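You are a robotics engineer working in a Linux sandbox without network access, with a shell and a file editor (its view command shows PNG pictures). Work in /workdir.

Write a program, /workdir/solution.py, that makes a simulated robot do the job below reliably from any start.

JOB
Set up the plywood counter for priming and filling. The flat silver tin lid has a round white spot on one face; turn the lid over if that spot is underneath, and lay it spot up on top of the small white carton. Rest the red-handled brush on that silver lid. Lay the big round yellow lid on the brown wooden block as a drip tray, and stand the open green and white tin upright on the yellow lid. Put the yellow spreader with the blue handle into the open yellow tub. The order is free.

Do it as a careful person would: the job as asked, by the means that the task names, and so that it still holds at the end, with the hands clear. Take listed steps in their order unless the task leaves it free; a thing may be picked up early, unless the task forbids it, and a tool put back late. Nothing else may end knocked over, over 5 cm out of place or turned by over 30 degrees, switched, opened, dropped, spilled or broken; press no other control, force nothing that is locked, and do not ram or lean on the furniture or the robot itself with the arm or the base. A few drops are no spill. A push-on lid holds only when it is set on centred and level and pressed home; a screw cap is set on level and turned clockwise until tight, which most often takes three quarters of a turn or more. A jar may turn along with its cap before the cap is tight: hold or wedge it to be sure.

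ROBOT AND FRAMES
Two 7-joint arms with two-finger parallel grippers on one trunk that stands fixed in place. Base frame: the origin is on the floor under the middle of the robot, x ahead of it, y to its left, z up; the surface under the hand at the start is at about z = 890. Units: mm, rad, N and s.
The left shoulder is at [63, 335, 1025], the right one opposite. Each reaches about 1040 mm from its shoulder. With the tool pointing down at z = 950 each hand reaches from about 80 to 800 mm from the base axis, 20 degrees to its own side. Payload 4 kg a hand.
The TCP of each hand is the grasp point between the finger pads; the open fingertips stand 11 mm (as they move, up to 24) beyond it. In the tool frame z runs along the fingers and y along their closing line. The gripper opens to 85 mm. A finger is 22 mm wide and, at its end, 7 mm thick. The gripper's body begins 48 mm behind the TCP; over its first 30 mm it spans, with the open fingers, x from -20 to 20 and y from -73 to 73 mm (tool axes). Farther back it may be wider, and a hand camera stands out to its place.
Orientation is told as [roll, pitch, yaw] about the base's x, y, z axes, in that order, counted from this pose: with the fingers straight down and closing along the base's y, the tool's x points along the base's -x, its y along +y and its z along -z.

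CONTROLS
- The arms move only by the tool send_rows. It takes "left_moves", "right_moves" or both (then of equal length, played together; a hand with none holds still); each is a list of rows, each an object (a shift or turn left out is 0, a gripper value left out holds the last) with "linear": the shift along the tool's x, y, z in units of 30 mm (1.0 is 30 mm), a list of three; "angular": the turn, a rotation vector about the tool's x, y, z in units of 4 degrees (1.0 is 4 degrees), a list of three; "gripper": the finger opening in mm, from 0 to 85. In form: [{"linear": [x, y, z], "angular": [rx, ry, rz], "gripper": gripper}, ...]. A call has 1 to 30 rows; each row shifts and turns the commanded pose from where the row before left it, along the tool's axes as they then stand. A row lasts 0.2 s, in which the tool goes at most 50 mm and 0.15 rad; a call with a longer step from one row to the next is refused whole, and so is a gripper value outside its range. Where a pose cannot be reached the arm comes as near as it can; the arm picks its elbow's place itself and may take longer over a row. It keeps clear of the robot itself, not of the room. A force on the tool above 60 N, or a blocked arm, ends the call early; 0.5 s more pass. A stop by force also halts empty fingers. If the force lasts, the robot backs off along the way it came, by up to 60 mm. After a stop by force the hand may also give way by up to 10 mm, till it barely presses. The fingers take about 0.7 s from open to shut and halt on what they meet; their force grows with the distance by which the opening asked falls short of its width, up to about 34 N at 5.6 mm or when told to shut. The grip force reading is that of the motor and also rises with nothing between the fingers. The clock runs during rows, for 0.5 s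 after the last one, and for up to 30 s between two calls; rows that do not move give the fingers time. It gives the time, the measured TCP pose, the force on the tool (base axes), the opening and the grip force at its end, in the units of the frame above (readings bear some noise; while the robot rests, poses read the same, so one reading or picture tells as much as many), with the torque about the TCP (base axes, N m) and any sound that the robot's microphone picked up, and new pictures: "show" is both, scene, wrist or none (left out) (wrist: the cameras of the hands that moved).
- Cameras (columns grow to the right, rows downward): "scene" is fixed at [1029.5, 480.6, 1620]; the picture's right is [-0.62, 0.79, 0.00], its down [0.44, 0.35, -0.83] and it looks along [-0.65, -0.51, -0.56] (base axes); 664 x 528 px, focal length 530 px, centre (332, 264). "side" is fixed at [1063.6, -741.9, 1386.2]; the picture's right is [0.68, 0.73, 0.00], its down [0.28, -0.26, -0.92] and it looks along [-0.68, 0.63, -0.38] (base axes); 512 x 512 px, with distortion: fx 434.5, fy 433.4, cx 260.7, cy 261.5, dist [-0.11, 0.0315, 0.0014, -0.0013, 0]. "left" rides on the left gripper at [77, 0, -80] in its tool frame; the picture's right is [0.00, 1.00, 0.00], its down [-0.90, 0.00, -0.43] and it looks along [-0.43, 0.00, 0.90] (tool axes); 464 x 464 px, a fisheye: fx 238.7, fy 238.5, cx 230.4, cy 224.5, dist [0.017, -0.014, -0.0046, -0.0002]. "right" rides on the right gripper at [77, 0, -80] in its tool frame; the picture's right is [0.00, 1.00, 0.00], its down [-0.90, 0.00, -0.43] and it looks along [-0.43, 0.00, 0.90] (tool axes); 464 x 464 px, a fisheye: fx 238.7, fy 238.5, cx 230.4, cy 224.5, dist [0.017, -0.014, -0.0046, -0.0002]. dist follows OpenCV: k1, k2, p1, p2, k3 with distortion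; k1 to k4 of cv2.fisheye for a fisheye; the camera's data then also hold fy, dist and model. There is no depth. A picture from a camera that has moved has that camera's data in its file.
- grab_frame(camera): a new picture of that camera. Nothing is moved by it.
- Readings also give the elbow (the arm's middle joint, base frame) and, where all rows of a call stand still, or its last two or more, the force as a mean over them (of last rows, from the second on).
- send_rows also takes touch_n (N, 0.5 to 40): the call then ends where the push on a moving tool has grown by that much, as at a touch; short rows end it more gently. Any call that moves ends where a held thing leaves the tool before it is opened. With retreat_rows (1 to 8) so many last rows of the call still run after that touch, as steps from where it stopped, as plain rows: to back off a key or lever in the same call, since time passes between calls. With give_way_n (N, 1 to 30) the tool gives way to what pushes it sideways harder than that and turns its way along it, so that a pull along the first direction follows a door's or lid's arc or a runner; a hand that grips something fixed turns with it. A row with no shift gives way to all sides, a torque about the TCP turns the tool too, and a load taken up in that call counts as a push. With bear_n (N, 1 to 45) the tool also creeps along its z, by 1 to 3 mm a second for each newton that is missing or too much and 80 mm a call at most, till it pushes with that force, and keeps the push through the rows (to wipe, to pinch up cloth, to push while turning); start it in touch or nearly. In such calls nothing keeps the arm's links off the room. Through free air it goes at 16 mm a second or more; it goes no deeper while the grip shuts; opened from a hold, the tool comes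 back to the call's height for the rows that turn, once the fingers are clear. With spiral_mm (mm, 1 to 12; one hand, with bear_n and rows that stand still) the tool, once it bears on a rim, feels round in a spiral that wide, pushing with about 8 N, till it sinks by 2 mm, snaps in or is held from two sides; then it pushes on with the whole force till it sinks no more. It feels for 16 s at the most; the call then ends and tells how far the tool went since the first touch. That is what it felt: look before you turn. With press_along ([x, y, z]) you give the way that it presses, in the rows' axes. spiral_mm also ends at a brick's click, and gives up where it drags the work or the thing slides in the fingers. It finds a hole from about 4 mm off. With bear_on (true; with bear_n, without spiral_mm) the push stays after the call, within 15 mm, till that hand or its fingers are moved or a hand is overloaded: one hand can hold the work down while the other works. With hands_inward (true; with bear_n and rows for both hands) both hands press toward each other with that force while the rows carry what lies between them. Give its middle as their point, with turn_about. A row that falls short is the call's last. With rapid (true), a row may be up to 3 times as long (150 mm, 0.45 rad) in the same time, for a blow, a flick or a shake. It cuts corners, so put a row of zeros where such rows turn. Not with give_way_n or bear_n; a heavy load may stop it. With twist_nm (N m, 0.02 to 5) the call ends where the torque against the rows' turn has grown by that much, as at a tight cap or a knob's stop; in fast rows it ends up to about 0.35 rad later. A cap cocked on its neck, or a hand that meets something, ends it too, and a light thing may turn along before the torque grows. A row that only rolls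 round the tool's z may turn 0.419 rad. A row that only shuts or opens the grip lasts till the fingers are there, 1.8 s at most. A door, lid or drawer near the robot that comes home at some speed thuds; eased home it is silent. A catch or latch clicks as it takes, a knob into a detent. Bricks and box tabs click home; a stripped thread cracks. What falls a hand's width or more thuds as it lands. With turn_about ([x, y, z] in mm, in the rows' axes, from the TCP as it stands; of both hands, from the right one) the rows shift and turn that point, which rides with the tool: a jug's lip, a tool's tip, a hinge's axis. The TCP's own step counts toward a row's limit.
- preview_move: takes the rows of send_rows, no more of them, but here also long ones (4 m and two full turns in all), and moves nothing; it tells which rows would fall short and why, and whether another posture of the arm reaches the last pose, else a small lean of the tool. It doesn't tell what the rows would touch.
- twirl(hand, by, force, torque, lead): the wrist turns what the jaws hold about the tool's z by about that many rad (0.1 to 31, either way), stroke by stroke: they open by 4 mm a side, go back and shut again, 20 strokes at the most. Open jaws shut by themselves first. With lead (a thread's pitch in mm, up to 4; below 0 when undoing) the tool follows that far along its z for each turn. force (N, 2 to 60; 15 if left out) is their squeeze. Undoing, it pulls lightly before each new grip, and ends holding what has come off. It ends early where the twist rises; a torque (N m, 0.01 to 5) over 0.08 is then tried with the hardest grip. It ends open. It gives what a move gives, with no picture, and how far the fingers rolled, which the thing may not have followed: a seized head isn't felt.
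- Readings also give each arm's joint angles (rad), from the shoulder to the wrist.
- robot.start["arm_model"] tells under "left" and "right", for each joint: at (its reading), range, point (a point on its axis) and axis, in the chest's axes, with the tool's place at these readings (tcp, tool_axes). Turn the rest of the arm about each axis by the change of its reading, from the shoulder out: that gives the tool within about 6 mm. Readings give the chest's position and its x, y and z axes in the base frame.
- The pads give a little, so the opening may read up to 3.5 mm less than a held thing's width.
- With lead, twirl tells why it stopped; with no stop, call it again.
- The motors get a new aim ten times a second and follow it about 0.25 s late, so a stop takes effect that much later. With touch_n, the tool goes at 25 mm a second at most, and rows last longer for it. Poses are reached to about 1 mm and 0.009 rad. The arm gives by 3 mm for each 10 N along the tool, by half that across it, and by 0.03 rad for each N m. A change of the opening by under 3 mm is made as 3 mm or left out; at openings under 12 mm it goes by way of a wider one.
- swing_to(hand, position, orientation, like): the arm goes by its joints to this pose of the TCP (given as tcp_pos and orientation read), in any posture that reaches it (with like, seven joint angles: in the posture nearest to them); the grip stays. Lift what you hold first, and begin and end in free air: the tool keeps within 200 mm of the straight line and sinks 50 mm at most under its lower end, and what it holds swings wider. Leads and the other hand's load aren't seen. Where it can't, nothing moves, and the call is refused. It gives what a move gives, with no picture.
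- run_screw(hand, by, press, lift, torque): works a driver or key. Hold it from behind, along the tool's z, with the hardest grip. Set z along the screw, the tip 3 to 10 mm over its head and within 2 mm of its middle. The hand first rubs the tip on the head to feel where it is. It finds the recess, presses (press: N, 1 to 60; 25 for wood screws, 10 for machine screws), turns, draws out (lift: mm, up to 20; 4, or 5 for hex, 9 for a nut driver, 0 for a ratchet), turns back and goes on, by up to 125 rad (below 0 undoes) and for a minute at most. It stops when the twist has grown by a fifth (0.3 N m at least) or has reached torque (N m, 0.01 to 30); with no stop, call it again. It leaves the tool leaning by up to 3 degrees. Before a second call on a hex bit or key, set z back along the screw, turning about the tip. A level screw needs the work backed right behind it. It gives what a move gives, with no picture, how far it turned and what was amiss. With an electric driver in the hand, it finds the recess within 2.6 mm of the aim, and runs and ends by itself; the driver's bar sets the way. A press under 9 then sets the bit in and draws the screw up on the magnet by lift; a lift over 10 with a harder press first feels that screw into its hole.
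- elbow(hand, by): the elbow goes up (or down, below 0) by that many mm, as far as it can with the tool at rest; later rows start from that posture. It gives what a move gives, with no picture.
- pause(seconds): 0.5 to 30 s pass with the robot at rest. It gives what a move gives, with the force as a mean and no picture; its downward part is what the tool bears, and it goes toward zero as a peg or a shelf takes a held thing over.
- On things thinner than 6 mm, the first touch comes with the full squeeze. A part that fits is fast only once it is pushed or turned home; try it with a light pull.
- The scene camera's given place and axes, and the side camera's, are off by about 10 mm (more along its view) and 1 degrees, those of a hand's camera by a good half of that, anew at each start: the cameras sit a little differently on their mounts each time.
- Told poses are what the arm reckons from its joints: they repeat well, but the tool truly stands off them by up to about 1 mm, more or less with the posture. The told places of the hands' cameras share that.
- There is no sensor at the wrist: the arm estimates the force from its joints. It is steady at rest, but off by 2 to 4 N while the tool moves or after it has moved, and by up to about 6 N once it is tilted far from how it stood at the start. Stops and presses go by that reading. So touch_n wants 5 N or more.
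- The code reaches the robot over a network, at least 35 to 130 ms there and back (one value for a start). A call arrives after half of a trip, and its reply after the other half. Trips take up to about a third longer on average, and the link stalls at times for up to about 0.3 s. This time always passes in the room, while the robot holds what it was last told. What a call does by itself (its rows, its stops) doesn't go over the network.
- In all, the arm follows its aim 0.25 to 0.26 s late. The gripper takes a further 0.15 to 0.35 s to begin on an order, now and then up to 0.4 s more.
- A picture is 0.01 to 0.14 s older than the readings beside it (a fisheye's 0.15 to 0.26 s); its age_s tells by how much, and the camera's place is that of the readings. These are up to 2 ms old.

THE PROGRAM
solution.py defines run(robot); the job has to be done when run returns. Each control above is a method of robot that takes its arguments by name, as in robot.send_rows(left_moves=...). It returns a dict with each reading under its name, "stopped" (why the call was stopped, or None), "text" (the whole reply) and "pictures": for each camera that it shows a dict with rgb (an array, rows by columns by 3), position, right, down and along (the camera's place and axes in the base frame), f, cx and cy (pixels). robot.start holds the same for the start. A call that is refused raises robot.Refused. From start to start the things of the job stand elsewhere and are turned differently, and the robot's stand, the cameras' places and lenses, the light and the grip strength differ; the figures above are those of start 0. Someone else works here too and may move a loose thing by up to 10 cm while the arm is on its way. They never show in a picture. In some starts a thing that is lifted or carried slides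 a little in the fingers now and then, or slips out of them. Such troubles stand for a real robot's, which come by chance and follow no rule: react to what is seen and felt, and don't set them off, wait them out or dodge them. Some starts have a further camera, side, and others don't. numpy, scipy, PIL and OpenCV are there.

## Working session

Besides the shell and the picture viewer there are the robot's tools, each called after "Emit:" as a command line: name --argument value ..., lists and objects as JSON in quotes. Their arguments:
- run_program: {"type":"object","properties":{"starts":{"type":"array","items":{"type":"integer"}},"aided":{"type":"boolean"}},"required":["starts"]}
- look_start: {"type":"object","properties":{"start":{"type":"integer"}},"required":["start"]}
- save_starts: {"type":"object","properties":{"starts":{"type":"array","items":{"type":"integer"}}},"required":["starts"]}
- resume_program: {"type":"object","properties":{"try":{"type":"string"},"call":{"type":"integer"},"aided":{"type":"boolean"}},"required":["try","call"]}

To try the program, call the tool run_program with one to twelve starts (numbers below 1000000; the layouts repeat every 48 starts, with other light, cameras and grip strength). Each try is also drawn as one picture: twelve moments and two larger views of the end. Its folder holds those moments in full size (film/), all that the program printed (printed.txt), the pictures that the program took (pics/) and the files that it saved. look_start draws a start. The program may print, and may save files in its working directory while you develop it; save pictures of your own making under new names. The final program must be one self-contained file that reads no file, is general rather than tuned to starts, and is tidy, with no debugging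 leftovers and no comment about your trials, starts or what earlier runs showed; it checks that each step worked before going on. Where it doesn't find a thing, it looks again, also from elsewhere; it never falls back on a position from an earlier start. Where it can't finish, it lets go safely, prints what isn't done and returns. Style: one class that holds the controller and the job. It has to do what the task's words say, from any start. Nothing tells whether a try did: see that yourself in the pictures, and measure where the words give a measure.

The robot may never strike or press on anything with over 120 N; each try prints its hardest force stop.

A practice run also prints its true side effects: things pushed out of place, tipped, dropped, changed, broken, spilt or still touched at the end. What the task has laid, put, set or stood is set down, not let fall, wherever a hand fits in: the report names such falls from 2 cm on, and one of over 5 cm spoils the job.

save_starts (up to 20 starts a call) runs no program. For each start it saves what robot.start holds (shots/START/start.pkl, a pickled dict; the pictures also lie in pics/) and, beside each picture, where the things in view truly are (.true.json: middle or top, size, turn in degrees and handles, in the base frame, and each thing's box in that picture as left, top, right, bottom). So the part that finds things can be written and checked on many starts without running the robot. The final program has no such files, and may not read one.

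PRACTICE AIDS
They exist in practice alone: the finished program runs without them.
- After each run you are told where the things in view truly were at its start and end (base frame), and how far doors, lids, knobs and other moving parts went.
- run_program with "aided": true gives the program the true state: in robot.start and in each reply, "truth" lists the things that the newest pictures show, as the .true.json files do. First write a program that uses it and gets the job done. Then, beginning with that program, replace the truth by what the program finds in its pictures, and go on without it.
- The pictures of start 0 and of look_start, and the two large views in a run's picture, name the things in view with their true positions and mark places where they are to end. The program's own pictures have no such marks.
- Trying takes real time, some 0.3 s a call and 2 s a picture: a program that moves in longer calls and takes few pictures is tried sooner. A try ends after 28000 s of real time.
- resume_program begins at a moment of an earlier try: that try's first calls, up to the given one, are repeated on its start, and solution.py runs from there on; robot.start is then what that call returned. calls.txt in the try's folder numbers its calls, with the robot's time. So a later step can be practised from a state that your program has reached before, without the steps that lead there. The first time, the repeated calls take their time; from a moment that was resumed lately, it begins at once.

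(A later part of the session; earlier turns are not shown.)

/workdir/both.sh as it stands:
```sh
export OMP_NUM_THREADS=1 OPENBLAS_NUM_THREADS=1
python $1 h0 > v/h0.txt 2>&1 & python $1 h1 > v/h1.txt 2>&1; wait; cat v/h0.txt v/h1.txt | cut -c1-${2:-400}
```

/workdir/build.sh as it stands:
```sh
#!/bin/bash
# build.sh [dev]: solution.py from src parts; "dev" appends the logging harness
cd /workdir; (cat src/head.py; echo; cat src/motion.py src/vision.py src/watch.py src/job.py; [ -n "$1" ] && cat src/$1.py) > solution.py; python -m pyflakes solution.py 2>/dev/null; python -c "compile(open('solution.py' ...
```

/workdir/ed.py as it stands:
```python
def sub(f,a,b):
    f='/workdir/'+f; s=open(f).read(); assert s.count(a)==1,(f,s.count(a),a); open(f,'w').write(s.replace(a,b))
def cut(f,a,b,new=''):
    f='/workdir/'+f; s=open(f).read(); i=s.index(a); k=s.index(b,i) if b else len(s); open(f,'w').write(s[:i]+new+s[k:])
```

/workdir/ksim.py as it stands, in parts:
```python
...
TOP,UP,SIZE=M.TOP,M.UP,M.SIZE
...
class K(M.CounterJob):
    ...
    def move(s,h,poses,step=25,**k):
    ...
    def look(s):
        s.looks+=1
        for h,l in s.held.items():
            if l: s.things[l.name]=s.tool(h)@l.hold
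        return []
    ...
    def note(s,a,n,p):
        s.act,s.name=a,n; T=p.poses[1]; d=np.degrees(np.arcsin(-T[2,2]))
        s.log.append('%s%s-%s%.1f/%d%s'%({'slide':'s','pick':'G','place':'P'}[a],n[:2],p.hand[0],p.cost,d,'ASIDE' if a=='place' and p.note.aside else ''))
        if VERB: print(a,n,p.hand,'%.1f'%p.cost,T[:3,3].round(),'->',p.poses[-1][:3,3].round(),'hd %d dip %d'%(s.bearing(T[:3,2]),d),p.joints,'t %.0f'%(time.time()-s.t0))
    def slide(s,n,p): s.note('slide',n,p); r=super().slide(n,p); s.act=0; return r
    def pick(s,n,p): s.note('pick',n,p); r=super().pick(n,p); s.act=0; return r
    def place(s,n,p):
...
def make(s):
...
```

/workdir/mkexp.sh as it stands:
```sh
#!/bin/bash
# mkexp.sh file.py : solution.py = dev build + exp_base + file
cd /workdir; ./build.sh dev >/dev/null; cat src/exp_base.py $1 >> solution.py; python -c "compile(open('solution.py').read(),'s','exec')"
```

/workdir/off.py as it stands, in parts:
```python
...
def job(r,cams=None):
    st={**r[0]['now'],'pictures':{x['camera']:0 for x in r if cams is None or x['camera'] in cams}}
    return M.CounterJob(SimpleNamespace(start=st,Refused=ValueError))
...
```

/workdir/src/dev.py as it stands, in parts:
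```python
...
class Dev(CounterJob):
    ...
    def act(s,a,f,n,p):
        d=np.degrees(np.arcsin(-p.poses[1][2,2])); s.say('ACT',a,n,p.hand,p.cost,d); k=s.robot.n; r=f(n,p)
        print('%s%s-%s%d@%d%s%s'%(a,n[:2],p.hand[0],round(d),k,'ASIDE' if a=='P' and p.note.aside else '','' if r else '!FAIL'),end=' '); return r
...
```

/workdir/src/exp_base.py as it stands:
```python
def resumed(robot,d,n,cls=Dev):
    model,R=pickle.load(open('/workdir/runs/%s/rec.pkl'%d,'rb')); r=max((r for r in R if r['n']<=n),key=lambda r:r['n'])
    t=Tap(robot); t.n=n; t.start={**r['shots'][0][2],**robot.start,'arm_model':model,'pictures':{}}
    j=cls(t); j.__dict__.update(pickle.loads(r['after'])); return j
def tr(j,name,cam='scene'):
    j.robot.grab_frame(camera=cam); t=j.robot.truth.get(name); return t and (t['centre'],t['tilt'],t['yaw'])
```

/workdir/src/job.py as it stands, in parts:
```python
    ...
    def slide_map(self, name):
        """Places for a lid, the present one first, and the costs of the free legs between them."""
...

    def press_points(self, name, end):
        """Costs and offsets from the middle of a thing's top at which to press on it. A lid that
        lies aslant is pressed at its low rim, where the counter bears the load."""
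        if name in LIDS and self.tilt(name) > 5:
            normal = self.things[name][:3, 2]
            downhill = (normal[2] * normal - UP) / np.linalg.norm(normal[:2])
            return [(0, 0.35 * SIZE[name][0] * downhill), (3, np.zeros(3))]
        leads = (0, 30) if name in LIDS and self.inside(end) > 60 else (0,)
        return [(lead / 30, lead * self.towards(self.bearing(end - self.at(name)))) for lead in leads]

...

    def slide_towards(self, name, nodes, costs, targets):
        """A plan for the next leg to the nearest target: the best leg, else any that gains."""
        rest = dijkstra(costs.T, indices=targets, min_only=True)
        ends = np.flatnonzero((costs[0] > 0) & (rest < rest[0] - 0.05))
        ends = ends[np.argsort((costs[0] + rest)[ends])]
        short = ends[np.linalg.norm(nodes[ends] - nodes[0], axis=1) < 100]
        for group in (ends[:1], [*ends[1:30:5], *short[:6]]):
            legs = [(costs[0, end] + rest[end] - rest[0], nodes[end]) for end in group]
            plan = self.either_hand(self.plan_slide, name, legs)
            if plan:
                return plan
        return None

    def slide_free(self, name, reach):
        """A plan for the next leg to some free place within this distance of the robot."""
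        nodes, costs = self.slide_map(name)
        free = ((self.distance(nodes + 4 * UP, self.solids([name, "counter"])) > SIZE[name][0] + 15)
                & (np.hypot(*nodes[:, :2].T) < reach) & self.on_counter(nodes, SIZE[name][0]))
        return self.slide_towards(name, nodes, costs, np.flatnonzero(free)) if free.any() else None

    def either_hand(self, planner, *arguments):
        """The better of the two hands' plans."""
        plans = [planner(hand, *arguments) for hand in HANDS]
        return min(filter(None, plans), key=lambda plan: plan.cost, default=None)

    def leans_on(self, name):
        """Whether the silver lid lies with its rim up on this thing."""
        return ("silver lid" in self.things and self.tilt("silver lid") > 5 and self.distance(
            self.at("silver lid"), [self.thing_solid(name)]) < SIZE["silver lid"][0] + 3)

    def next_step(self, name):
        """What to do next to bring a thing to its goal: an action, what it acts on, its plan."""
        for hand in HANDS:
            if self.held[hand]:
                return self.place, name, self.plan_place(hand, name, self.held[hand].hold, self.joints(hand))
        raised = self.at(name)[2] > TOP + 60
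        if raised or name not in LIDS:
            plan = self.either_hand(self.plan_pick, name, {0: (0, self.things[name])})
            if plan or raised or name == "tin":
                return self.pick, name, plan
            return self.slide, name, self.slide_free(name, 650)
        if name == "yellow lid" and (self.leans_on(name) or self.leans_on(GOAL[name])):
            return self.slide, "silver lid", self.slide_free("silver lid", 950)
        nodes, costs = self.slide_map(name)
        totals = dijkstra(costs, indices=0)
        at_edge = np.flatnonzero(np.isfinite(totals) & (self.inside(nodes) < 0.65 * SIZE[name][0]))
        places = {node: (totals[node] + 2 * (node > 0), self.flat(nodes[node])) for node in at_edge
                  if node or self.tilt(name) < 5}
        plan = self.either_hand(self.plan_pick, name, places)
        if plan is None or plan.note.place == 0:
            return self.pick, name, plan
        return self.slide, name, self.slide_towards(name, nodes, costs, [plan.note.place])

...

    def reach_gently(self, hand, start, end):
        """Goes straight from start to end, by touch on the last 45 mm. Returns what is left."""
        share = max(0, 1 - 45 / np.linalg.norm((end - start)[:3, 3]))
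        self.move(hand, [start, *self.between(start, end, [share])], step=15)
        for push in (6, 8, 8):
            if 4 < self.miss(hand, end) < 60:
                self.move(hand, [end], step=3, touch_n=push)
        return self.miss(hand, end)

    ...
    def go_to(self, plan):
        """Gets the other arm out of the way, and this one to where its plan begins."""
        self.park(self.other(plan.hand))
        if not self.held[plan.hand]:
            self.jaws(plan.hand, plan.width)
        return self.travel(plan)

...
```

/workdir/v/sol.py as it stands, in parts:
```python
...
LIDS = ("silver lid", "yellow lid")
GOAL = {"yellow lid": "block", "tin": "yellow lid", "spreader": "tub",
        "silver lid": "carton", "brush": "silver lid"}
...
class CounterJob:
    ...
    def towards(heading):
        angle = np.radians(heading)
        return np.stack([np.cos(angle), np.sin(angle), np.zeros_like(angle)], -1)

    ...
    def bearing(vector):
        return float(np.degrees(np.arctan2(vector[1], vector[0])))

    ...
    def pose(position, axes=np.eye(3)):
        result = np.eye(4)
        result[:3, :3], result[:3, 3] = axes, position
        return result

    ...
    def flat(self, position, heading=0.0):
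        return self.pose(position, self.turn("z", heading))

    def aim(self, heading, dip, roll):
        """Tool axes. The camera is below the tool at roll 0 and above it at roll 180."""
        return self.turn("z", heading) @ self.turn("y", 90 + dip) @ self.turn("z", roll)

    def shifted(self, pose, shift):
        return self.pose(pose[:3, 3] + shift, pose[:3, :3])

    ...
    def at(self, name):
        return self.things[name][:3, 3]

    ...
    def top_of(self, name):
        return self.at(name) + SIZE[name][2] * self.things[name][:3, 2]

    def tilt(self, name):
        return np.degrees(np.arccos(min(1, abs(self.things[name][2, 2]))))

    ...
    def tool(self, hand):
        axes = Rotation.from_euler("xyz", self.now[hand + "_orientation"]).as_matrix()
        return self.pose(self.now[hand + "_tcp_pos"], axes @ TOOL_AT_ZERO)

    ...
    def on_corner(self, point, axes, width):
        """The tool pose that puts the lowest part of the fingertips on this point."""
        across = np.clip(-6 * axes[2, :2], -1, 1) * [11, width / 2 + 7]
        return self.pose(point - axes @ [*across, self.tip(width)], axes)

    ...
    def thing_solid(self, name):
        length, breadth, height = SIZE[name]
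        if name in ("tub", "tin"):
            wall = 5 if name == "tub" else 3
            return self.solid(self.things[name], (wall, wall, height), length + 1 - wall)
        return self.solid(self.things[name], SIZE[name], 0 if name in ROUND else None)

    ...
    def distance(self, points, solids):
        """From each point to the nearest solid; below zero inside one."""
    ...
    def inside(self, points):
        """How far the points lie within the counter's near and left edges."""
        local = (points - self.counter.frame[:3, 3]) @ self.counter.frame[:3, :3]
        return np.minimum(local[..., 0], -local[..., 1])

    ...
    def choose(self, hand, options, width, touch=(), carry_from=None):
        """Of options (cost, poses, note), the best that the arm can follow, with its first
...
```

View /workdir/runs/027_start219/film.png

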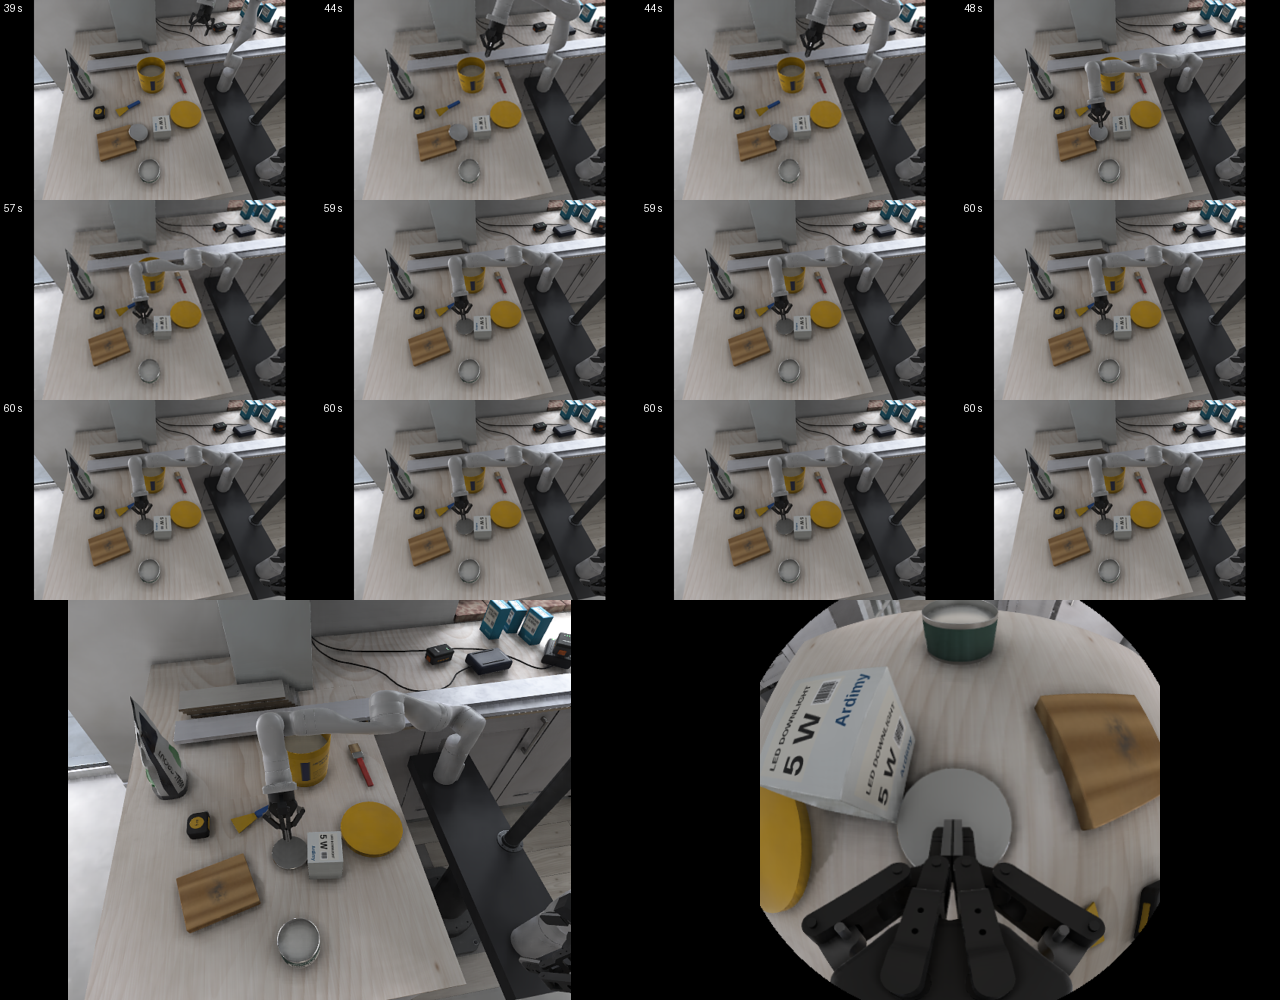

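```bash
cd /workdir && grep -c "truth \[\]" runs/0{14,16,17,18,22,23,26,27}*/log.txt | grep -v ":0"; grep -n "truth \[\]" runs/017_start27/log.txt | head -2 | cut -c1-200;  awk '$1>=27 && $1<=175' runs/017_start27/log.txt | grep -v swing | sed -E 's/ q \[[^]]*\]//; s/ (look|survey) .*(blo\([^)]*\)).*(sil\([^ ]* e[0-9-]*).*truth \[(\([^)]*\))?.*/ look \2 \3 \4/' | cut -c1-130 | head -60; cat runs/027_start219/pics/051_scene.json | cut -c1-600
```

```text
runs/017_start13/log.txt:4
runs/017_start27/log.txt:2
runs/017_start8/log.txt:2
runs/018_start171/log.txt:15
runs/027_start219/log.txt:1
281:509 look tub(632,-339,890)0.72/60 e-1 blo(896,65,889)0.64/69 e-1 yel(895,67,916)0.64/78 e-1 tin(896,64,937)0.59/121 e-1 car(627,40,890)0.52/109 e-1 sil(711,-130,889)0.43/74 e-1 spr(640,-332,937)0.
288:520 look tub(634,-339,890)0.74/48 e-1 blo(897,65,889)0.63/68 e-1 yel(896,68,916)0.65/83 e-1 tin(896,64,937)0.59/121 e-1 car(628,41,890)0.51/110 e-1 sil(714,-130,889)0.43/69 e-1 spr(640,-332,937)0.
27 look blo(895,65,889) sil(763,26,906)0.59/152 e5 ('sil', [766.0, 28.0, 911.0], 163)
28 56 r send_ [] [330.0, -400.2, 1239.8] F [-0.5, 0.4, -0.6] w 0.0   
35 look blo(895,64,889) sil(766,26,908)0.54/81 e3 ('sil', [766.0, 28.0, 911.0], 163)
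35 ACT s silver lid right 5.2118717138798765 62.000000000000014
36 65 r send_ [] [751.2, -3.8, 952.6] F [0.4, 1.7, -0.1] w 0.0   
37 67 r send_ ['touch_n'] [751.1, -3.4, 935.7] F [0.9, -0.6, 4.1] w 0.0   
38 68 r send_ [] [751.2, -3.2, 972.8] F [-1.0, 0.3, 0.5] w 0.0   
39 70 r send_ [] [751.3, -3.7, 973.7] F [-1.3, -1.2, 0.9] w 85.1   
67 look blo(895,65,889) sil(765,27,906)0.59/192 e1 ('sil', [764.0, 28.0, 911.0], 163)
68 125 r send_ [] [330.1, -399.7, 1239.8] F [0.8, 0.5, -1.3] w 59.9   
78 look blo(896,65,889) sil(760,25,904)0.46/63 e6 ('sil', [764.0, 28.0, 911.0], 163)
78 ACT G spreader right 4.326322165480035 80.00017790338245
79 141 r send_ [] [764.0, -188.2, 960.3] F [1.4, 0.2, 1.0] w 59.9   
80 145 r send_ ['touch_n'] [763.3, -188.1, 913.9] F [0.9, 1.8, -2.2] w 59.9   
81 146 r send_ [] [763.4, -188.5, 914.4] F [0.2, 1.2, -1.2] w 24.4   
82 148 r send_ [] [764.4, -187.9, 959.6] F [-0.1, 0.4, -1.0] w 24.4   
94 look blo(895,64,889) sil(761,26,906)0.51/67 e5 ('sil', [764.0, 28.0, 911.0], 163)
94 ACT P spreader right 3.525890454674127 64.99999999999996
95 165 r send_ [] [662.6, -311.7, 1036.9] F [1.3, -1.3, 0.0] w 24.1   
96 168 r send_ ['touch_n'] [662.9, -311.2, 991.5] F [-1.3, 0.4, -0.1] w 24.1   
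97 170 r send_ [] [663.2, -311.3, 992.0] F [0.1, 0.1, -0.7] w 40.0   
98 176 r send_ [] [662.3, -312.0, 1217.0] F [-0.9, 0.2, -1.0] w 40.0   
103 look blo(896,65,889) sil(761,26,907)0.51/68 e4 ('sil', [764.0, 28.0, 911.0], 163)
104 182 r send_ [] [662.4, -311.4, 1217.6] F [-1.5, 0.4, 0.0] w 85.1   
106 187 l send_ [] [330.3, 400.2, 1240.4] F [-1.1, -0.3, -0.4] w 0.0   
113 look blo(895,65,889) sil(763,28,909)0.60/76 e3 ('sil', [764.0, 28.0, 911.0], 163)
113 ACT s silver lid left 5.619978358623672 74.99999999999997
114 195 l send_ [] [753.0, 56.3, 952.9] F [0.2, -0.2, 0.3] w 0.0   
115 197 l send_ ['touch_n'] [752.7, 53.4, 936.5] F [-3.2, -0.4, 8.0] w 0.0   
116 198 l send_ [] [753.1, 55.1, 973.2] F [-0.7, -0.3, -1.8] w 0.0   
117 200 l send_ [] [753.1, 55.0, 973.3] F [-0.2, 0.0, -1.9] w 85.1   
152 look blo(895,65,889) sil(762,27,906)0.63/189 e3 ('sil', [764.0, 28.0, 910.0], 163)
153 266 r send_ [] [329.9, -399.9, 1239.8] F [-0.3, 1.6, 1.2] w 0.0   
160 look blo(896,64,889) sil(764,26,907)0.55/80 e3 ('sil', [764.0, 28.0, 910.0], 163)
160 ACT s silver lid right 5.230087092096281 62.000000000000014
161 274 r send_ [] [749.4, -3.8, 952.1] F [0.5, 1.0, -0.2] w 0.0   
162 276 r send_ ['touch_n'] [749.7, -3.5, 935.4] F [1.9, -0.9, 2.9] w 0.0   
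163 277 r send_ [] [749.4, -3.2, 972.0] F [1.6, 1.3, 0.9] w 0.0   
164 279 r send_ [] [749.4, -3.1, 972.6] F [1.7, 1.0, 1.3] w 85.1   
{"position": [701.7, 493.8, 1865.5], "right": [-0.9851, 0.172, 0.0], "down": [0.1399, 0.8012, -0.5818], "along": [-0.1001, -0.5731, -0.8133], "f": 457.3, "cx": 332.0, "cy": 264.0, "age_s": 0.118}
```

```bash
cd /workdir && cat > /tmp/p.py <<'E'
from ed import *
cut('src/job.py','    def press_points(self, name, end):','    def slide_towards(','''    def fingertips(self, points):
        """Costs and paths that bring the shut fingertips down, through the points and up again."""
        path = [points[0] + 45 * UP, *points, points[-1] + 45 * UP]
        for dip in (90, 75, 62, 50, 40):
            for heading in range(0, 360, 15):
                tip = self.on_corner(5 * UP, self.aim(heading, dip, 180), 0)
                yield ((90 - dip) / 35) ** 2, [self.shifted(tip, point) for point in path]

    def plan_slide(self, hand, name, legs):
        """The best way to press on a thing with shut fingers and slide it along one of the legs."""
        options = []
        for cost, end in legs:
            ahead = self.towards(self.bearing(end - self.at(name)))
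            wide = name in LIDS and self.inside(end) > 60 and self.tilt(name) < 5
            for lead in (0, 30) if wide else (0,):
                points = np.linspace(self.top_of(name), end + SIZE[name][2] * UP, 4) + lead * ahead
                options += [(cost + lead / 30 + extra, path, end)
                            for extra, path in self.fingertips(points)]
        return self.choose(hand, options, 0, [name])

    def plan_nudge(self, hand, name, prop):
        """The best way to push a lid by its raised rim off the thing that props it up."""
        downhill = self.towards(self.bearing(self.things[name][:3, 2]))
        level = np.array([*self.at(name)[:2], self.top_of(prop)[2] - 1.5])
        clear = self.distance(self.at(name), [self.thing_solid(prop)])
        points = [level - back * downhill for back in (SIZE[name][0] + 24, clear)]
        end = self.at(name) + (SIZE[name][0] + 8 - clear) * downhill
        return self.choose(hand, [(cost, path, end) for cost, path in self.fingertips(points)],
                           0, [name, prop])

''')
cut('src/job.py','    def leans_on(self, name):','    def next_step(','''    def props_of(self, name):
        """The low things on which a lid lies with its rim up."""
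        if name not in self.things or not 5 < self.tilt(name) < 40:
            return []
        return [prop for prop in ("block", "yellow lid")
                if prop != name and prop in self.things and self.top_of(prop)[2] < TOP + 40
                and 0 < self.distance(self.at(name), [self.thing_solid(prop)]) < SIZE[name][0] + 3]

''')
sub('src/job.py','''        if name == "yellow lid" and (self.leans_on(name) or self.leans_on(GOAL[name])):
            return self.slide, "silver lid", self.slide_free("silver lid", 950)
''','''        for prop in self.props_of("silver lid"):
            return self.nudge, "silver lid", self.either_hand(self.plan_nudge, "silver lid", prop)
''')
sub('src/job.py','''    def reach_gently(self, hand, start, end):
''','''    def nudge(self, name, plan):
        hand, (above, start, end, clear) = plan.hand, plan.poses
        pushed = self.reach_gently(hand, above, start) < 6 and self.move(hand, [end], step=3)
        if pushed:
            self.things[name] = self.flat((*plan.note[:2], TOP))
        self.move(hand, [self.pose((*self.tool(hand)[:2, 3], clear[2, 3]), clear[:3, :3])])
        return pushed

    def reach_gently(self, hand, start, end):
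''')
sub('src/dev.py','''    def pick(s,n,p)''','''    def nudge(s,n,p): return s.act('n',super().nudge,n,p)
    def pick(s,n,p)''')
E
PYTHONPATH=. python /tmp/p.py; cat ksim.py; cat > e1.py <<'E'
def run(robot):
    n='silver lid'
    j=resumed(robot,RUN,27)
    for k in range(3):
        a,s,p=j.next_step('yellow lid')
        if s!=n: break
        print(a.__name__,s,p.cost,p.note,[q[:3,3].round() for q in p.poses])
        j.go_to(p); j.look(); a(s,p); j.look(); print(tr(j,n),tr(j,'block'),tr(j,'carton'),j.at(n))
    a,s,p=j.next_step(n); print(a.__name__,p and (p.cost,p.note))
RUN='023_start219'
E
./mkexp.sh e1.py
```

```text
"""kinematic dry run of the planner on the recorded layouts (no physics, no pictures)"""
from off import *
import sys,pickle
from scipy.spatial.transform import Rotation
from v6 import state
TOP,UP,SIZE=M.TOP,M.UP,M.SIZE
VERB=os.environ.get('V')
class K(M.CounterJob):
    def setq(s,h,q):
        T=s.forward(h,q)[0][0]; s.now={**s.now,h+'_joint angles':list(q),h+'_tcp_pos':T[:3,3],h+'_orientation':Rotation.from_matrix(T[:3,:3]@M.TOOL_AT_ZERO).as_euler('xyz')}
    def swing(s,h,q): s.n+=1; s.setq(h,q); return True
    def jaws(s,h,o): s.now={**s.now,h+'_width':o if o or s.act!="pick" else M.WIDTH[s.name]}
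    def move(s,h,poses,step=25,**k):
        s.n+=1
        touch=False
        for p in poses:
            touch=s.act=='slide' and 'touch_n' in k
            if touch: p=s.shifted(p,10*UP)
            q=s.joints(h)[None]
            for t in s.between(s.tool(h),p,np.linspace(0,1,8)): q,ok=s.inverse(h,t[None],q)
            s.setq(h,q[0])
            if not ok[0]: s.log.append('SHORT'); return False
        return not touch
    def look(s):
        s.looks+=1
        for h,l in s.held.items():
            if l: s.things[l.name]=s.tool(h)@l.hold
        return []
    def search(s):
        s.log.append('|')
        for h in sorted(M.HANDS,key=s.parked): s.park(h)
    def note(s,a,n,p):
        s.act,s.name=a,n; T=p.poses[1]; d=np.degrees(np.arcsin(-T[2,2]))
        s.log.append('%s%s-%s%.1f/%d%s'%({'slide':'s','pick':'G','place':'P'}[a],n[:2],p.hand[0],p.cost,d,'ASIDE' if a=='place' and p.note.aside else ''))
        if VERB: print(a,n,p.hand,'%.1f'%p.cost,T[:3,3].round(),'->',p.poses[-1][:3,3].round(),'hd %d dip %d'%(s.bearing(T[:3,2]),d),p.joints,'t %.0f'%(time.time()-s.t0))
    def slide(s,n,p): s.note('slide',n,p); r=super().slide(n,p); s.act=0; return r
    def pick(s,n,p): s.note('pick',n,p); r=super().pick(n,p); s.act=0; return r
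    def place(s,n,p):
        s.note('place',n,p); r=super().place(n,p); s.act=0
        if n=='silver lid': s.spot_up=True
        if n=='tin' and s.tilt('silver lid')>5: s.things['silver lid']=s.flat((*s.at('silver lid')[:2],TOP))
        return r
    def route(s,h,g,m,w):
        r=super().route(h,g,m,w)
        if r:
            q=np.vstack(r); L=np.linalg.norm(np.diff(q,axis=0),axis=1).sum(); top=s.forward(h,q)[0][:,2,3].max()
            if not w or (s.held[h] and L>4.5) or L>7: s.log.append('<%s%s len%.0f top%d>'%('LAX' if not w else '', 'load' if s.held[h] else '',L,top))
        return r
    def go_to(s,p):
        r=super().go_to(p)
        if not r: s.log.append('NOROUTE')
        return r
    def next_step(s,n):
        r=super().next_step(n)
        if r[2] is None: s.log.append('NOPLAN-%s-%s'%(r[0].__name__,r[1][:2]))
        return r
def make(s):
    f='v/k%d.pkl'%s
    if not os.path.exists(f):
        j,V,T=state(s)
        for n in ('silver lid','spreader','brush'):
            if n in T and T[n]['centre'][2]>800:
                j.things[n]=j.flat((*T[n]['centre'][:2],TOP),T[n]['yaw'])
                if n=='silver lid' and T[n]['tilt']<175:
                    j.things[n]=max((j.fit({n:j.pose((*T[n]['centre'][:2],T[n]['centre'][2]-4),j.aim(h,-70,0))},V,M.LOOSE)[n] for h in range(0,360,60)),key=lambda p:j.agreement(n,p,V)[0])
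        j.find_clutter(V); pickle.dump((data.rec(s)[0]['now'],j.things,j.counter,j.clutter),open(f,'wb'))
    now,things,counter,clutter=pickle.load(open(f,'rb'))
    k=K(SimpleNamespace(start={**now,'pictures':{}},Refused=ValueError)); k.things,k.counter,k.clutter=things,counter,clutter
    k.log=[]; k.n=k.looks=k.act=0; k.t0=time.time(); return k
def one(s):
    k=make(s); k.work(); print('%2d'%(s%48),' '.join(k.log),'n%d l%d %.0fs'%(k.n,k.looks,time.time()-k.t0),flush=True)
ALL=sorted({s%48:s for s in data.FILES if s%48 not in (5,6,10,16,20,23,26,38)}.values(),key=lambda s:s%48)
if __name__=='__main__':
    for s in (ALL[int(sys.argv[1][1:])::2] if sys.argv[1][0]=='h' else map(int,sys.argv[1:])): one(s)
```

Emit:
resume_program --try "023_start219" --call 27 --aided true

```text
start 219: the program ran to its end; ended at 59 s after 20 calls; force stops 0; side effects: none; picture: runs/029_start219/film.png
truly, at the start (base frame, mm): primer tin lid middle [766.0, 28.0, 911.0], turned 87.0 degrees; downlight box middle [631.0, 41.0, 945.0], turned 86.0 degrees; filler tub lid middle [460.0, -50.0, 906.0], turned -90.0 degrees; oak worktop offcut middle [896.0, 65.0, 903.0], turned -171.0 degrees; primer tin middle [730.0, 260.0, 925.0], turned -145.0 degrees; plastic spreader middle [812.0, -167.0, 898.0], turned 24.0 degrees; yellow filler tub middle [632.0, -339.0, 979.0], turned 88.0 degrees; paint brush middle [425.0, -321.0, 896.0], turned -85.0 degrees
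truly, at the end (base frame, mm): primer tin lid middle [743.0, 24.0, 894.0], turned 89.0 degrees; downlight box middle [631.0, 41.0, 945.0], turned 86.0 degrees; filler tub lid middle [460.0, -50.0, 906.0], turned -90.0 degrees; oak worktop offcut middle [896.0, 65.0, 903.0], turned -171.0 degrees; primer tin middle [730.0, 260.0, 925.0], turned -145.0 degrees; plastic spreader middle [812.0, -167.0, 898.0], turned 24.0 degrees; yellow filler tub middle [632.0, -339.0, 979.0], turned 88.0 degrees; paint brush middle [425.0, -321.0, 896.0], turned -85.0 degrees; tape measure middle [1000.0, -153.0, 907.0], turned -90.0 degrees; peninsula top drawer middle [566.0, -25.0, 788.0], slid to 0.0 (shut 0.0, open 410.0)
truly, parts that move: peninsula top drawer slides from 0 (shut) to 410 (open) mm: 0 at the start, 0 to 0 on the way, 0 at the end
nudge silver lid 2.587318408460666 [739.33742412  21.73944393 907.50905792] [array([839.,  49., 990.]), array([839.,  49., 945.]), array([797.,  40., 945.]), array([797.,  40., 990.])]
nsi-l50@35 ([743.0, 24.0, 894.0], 180, 89.0) ([896.0, 65.0, 903.0], 0, -171.0) ([631.0, 41.0, 945.0], 0, 86.0) [741.84721613  25.15126645 889.99996693]
NOPLAN-pick-si@47 pick None
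```

```bash
cd /workdir && cat > /tmp/p.py <<'E'
from ed import *
sub('ksim.py',"{'slide':'s',","{'slide':'s','nudge':'n',")
sub('ksim.py',"    def pick(s,n,p)","    def nudge(s,n,p): s.note('nudge',n,p); r=super().nudge(n,p); s.act=0; return r\n    def pick(s,n,p)")
E
PYTHONPATH=. python /tmp/p.py; cat > /tmp/q.py <<'E'
import sys; sys.path.insert(0,'/workdir')
from ksim import *
from scipy.sparse.csgraph import dijkstra
k=make(27); n='silver lid'
print({m:(k.at(m).round(),round(k.heading(m))) for m in k.things})
for p in ((742,25),(736,22),(746,26),(738,30),(733,18),(740,15)):
    k.things[n]=k.flat((*p,TOP)); nodes,costs=k.slide_map(n); t=dijkstra(costs,indices=0)
    print(p,[(m,round(float(k.distance(k.at(n)+4*UP,[k.thing_solid(m)]))-56,1)) for m in ('block','carton')],(costs[0]>0).sum(),nodes[costs[0]>0][:,:2].round().tolist()[:8],np.isfinite(t).sum(),len(t), (np.isfinite(t)&(k.inside(nodes)<36)).sum())
E
python /tmp/q.py; sh both.sh 2>/dev/null; (python ksim.py 27 & python ksim.py 4; wait)
```

```text
{'tub': (array([ 633., -340.,  892.]), -33), 'yellow lid': (array([461., -50., 890.]), -37), 'block': (array([896.,  65., 889.]), 9), 'tin': (array([729., 261., 889.]), 23), 'carton': (array([631.,  40., 891.]), -4), 'silver lid': (array([763.,  27., 907.]), -110), 'spreader': (array([ 812., -167.,  890.]), 24), 'brush': (array([ 425., -321.,  890.]), -85)}
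(742, 25) [('block', 2.6), ('carton', 8.3)] 3 [[746.0, -26.0], [746.0, -61.0], [746.0, -96.0]] 18 202 0
(736, 22) [('block', 9.0), ('carton', 2.6)] 3 [[746.0, -26.0], [746.0, -61.0], [746.0, -96.0]] 18 202 0
(746, 26) [('block', -1.5), ('carton', 12.2)] 4 [[711.0, -96.0], [746.0, -26.0], [746.0, -61.0], [746.0, -96.0]] 18 202 0
(738, 30) [('block', 5.7), ('carton', 3.9)] 3 [[746.0, -26.0], [746.0, -61.0], [746.0, -96.0]] 18 202 0
(733, 18) [('block', 12.6), ('carton', -0.1)] 3 [[746.0, -26.0], [746.0, -61.0], [746.0, -96.0]] 18 202 0
(740, 15) [('block', 6.1), ('carton', 7.1)] 3 [[746.0, -26.0], [746.0, -61.0], [746.0, -96.0]] 18 202 0
python3.13: can't open file '/workdir/h0': [Errno 2] No such file or directory
python3.13: can't open file '/workdir/h1': [Errno 2] No such file or directory
 4 | nsi-r0.4/90 sye-l0.5/90 Gye-l5.2/45 Pye-l2.3/14 Gti-l1.3/69 Pti-l0.3/70 Gsp-r1.1/90 Psp-r3.4/55 ssi-r1.3/90 Gsi-r4.6/45 Psi-r2.8/13 Gbr-r1.0/70 Pbr-r2.7/70 | n142 l21 30s
27 | nsi-l2.6/49 sye-r0.4/90 Gye-l5.0/32 Pye-l4.8/21 Gti-l3.4/45 Pti-l1.4/45 Gsp-r4.4/79 Psp-r3.6/64 ssi-r4.1/62 ssi-r1.9/62 ssi-l1.3/90 Gsi-l2.8/32 Psi-l2.3/13 Gbr-r0.6/70 Pbr-r2.8/70 | n139 l25 44s
```

```bash
cd /workdir && cat k4.py; V=1 python ksim.py 91 | cut -c1-200 | head -5; python k4.py 91 | cut -c1-200; grep -n "REFUSED" runs/02[23]*/log.txt runs/01[678]*/log.txt | cut -c1-330
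```

```text
from ksim import *
def trial(s,hand,dip):
    k=make(s); k.search(); name='yellow lid'
    orig=k.scoop_paths
    def sp(n,pose,grip):
        for c,p in orig(n,pose,grip):
            if abs(np.degrees(np.arcsin(-p[1][2,2]))-dip)<1: yield c,p
    k.scoop_paths=sp
    nodes,costs=k.slide_map(name); totals=M.dijkstra(costs,indices=0)
    at_edge=np.flatnonzero(np.isfinite(totals)&(k.inside(nodes)<0.65*97))
    places={n:(totals[n]+2*(n>0),k.flat(nodes[n])) for n in at_edge}
    p=k.plan_pick(hand,name,places)
    if not p: return 'none'
    k.things[name]=k.flat(nodes[p.note.place]); k.setq(hand,p.joints); k.act='pick'; k.name=name; k.jaws(hand,0); k.move(hand,p.poses)
    k.held[hand]=SimpleNamespace(name=name,hold=p.hold)
    e=k.plan_place(hand,name,p.hold,k.joints(hand))
    if not e: return 'noplace'
    out='cost %.1f at %s hd %d q %s place %.1f d %.1f'%(p.cost,nodes[p.note.place][:2].round(),k.bearing(p.poses[1][:3,2]),p.joints.round(1),e.cost,np.linalg.norm(e.joints-k.joints(hand)))
    for i,a in enumerate(((35,True),(14,True),(14,False))):
        legs=k.route(hand,e.joints,*a)
        if legs: q=np.vstack(legs); return out+' pass %d len %.1f top %d'%(i,np.linalg.norm(np.diff(q,axis=0),axis=1).sum(),k.forward(hand,q)[0][:,2,3].max())
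    return out+' noroute'
for s in map(int,sys.argv[1:]):
    for hand in M.HANDS:
        for dip in (0,20,32,45): print(s%48,hand,dip,trial(s,hand,dip),flush=True)
slide yellow lid right 0.6 [ 309. -101.  938.] -> [229. 188. 984.] hd 29 dip 90 [ 0.57  0.15 -0.19  1.91  0.03  1.08 -0.25] t 11
pick yellow lid left 4.6 [130. 190. 902.] -> [130. 190. 932.] hd 0 dip 0 [ 0.39 -1.91 -1.71  2.21 -0.38  1.32  0.09] t 20
place yellow lid left 4.5 [650.  10. 978.] -> [ 630.   -2. 1026.] hd 29 dip 14 [-1.73 -1.12 -2.06  1.32  0.53  0.79 -0.18] t 36
pick tin left 0.9 [600. 299. 948.] -> [600. 299. 993.] hd -6 dip 80 [-0.56  0.75 -1.18  1.41  0.78  1.28 -0.52] t 38
place tin left 3.5 [715. 102. 997.] -> [ 715.  102. 1037.] hd 14 dip 79 [ 0.28  1.01 -0.68  0.36  0.71  1.72 -0.74] t 38
43 left 0 cost 7.5 at [300. 327.] hd -80 q [ 1.2 -1.6  2.   1.8  0.1  1.5  0.4] place 5.2 d 1.7 pass 0 len 3.0 top 1079
43 left 20 cost 8.4 at [300. 327.] hd -80 q [ 1.5 -0.9  2.6  1.9 -0.3  1.4 -2.2] place 4.9 d 3.3 pass 1 len 5.3 top 1202
43 left 32 cost 9.3 at [300. 327.] hd -90 q [ 1.5 -0.9  2.3  1.9 -0.1  1.4 -2.4] place 4.9 d 3.2 pass 1 len 4.7 top 1175
43 left 45 cost 10.8 at [300. 327.] hd -100 q [ 1.7 -0.8  2.2  1.9  0.   1.4 -2.5] place 4.8 d 3.1 pass 1 len 4.8 top 1213
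43 right 0 cost 9.5 at [ 228. -127.] hd 0 q [ 0.  -1.5 -2.1  2.1  0.1  1.1  2.6] place 6.5 d 4.0 pass 1 len 9.7 top 1208
43 right 20 cost 10.8 at [ 228. -127.] hd 0 q [-0.1 -1.  -2.1  2.2  0.3  1.   2.5] place 6.6 d 4.9 pass 1 len 5.3 top 1119
43 right 32 cost 11.4 at [228. -57.] hd 10 q [-0.  -0.8 -1.9  2.3  0.3  0.7  2.7] place 6.6 d 4.9 pass 1 len 5.1 top 1127
43 right 45 cost 12.4 at [228. -57.] hd -40 q [ 1.3  0.8 -0.7  1.6  0.7  1.7  1.8] place 6.0 d 3.1 pass 1 len 3.4 top 1117
runs/023_start189/log.txt:137:202 REFUSED swing_to it found no way there; nothing moved
runs/023_start235/log.txt:44:72 REFUSED swing_to it found no way there; nothing moved
```

```bash
cd /workdir && ./build.sh dev && cp -r src src_bak3
```

```text
1588 solution.py
```

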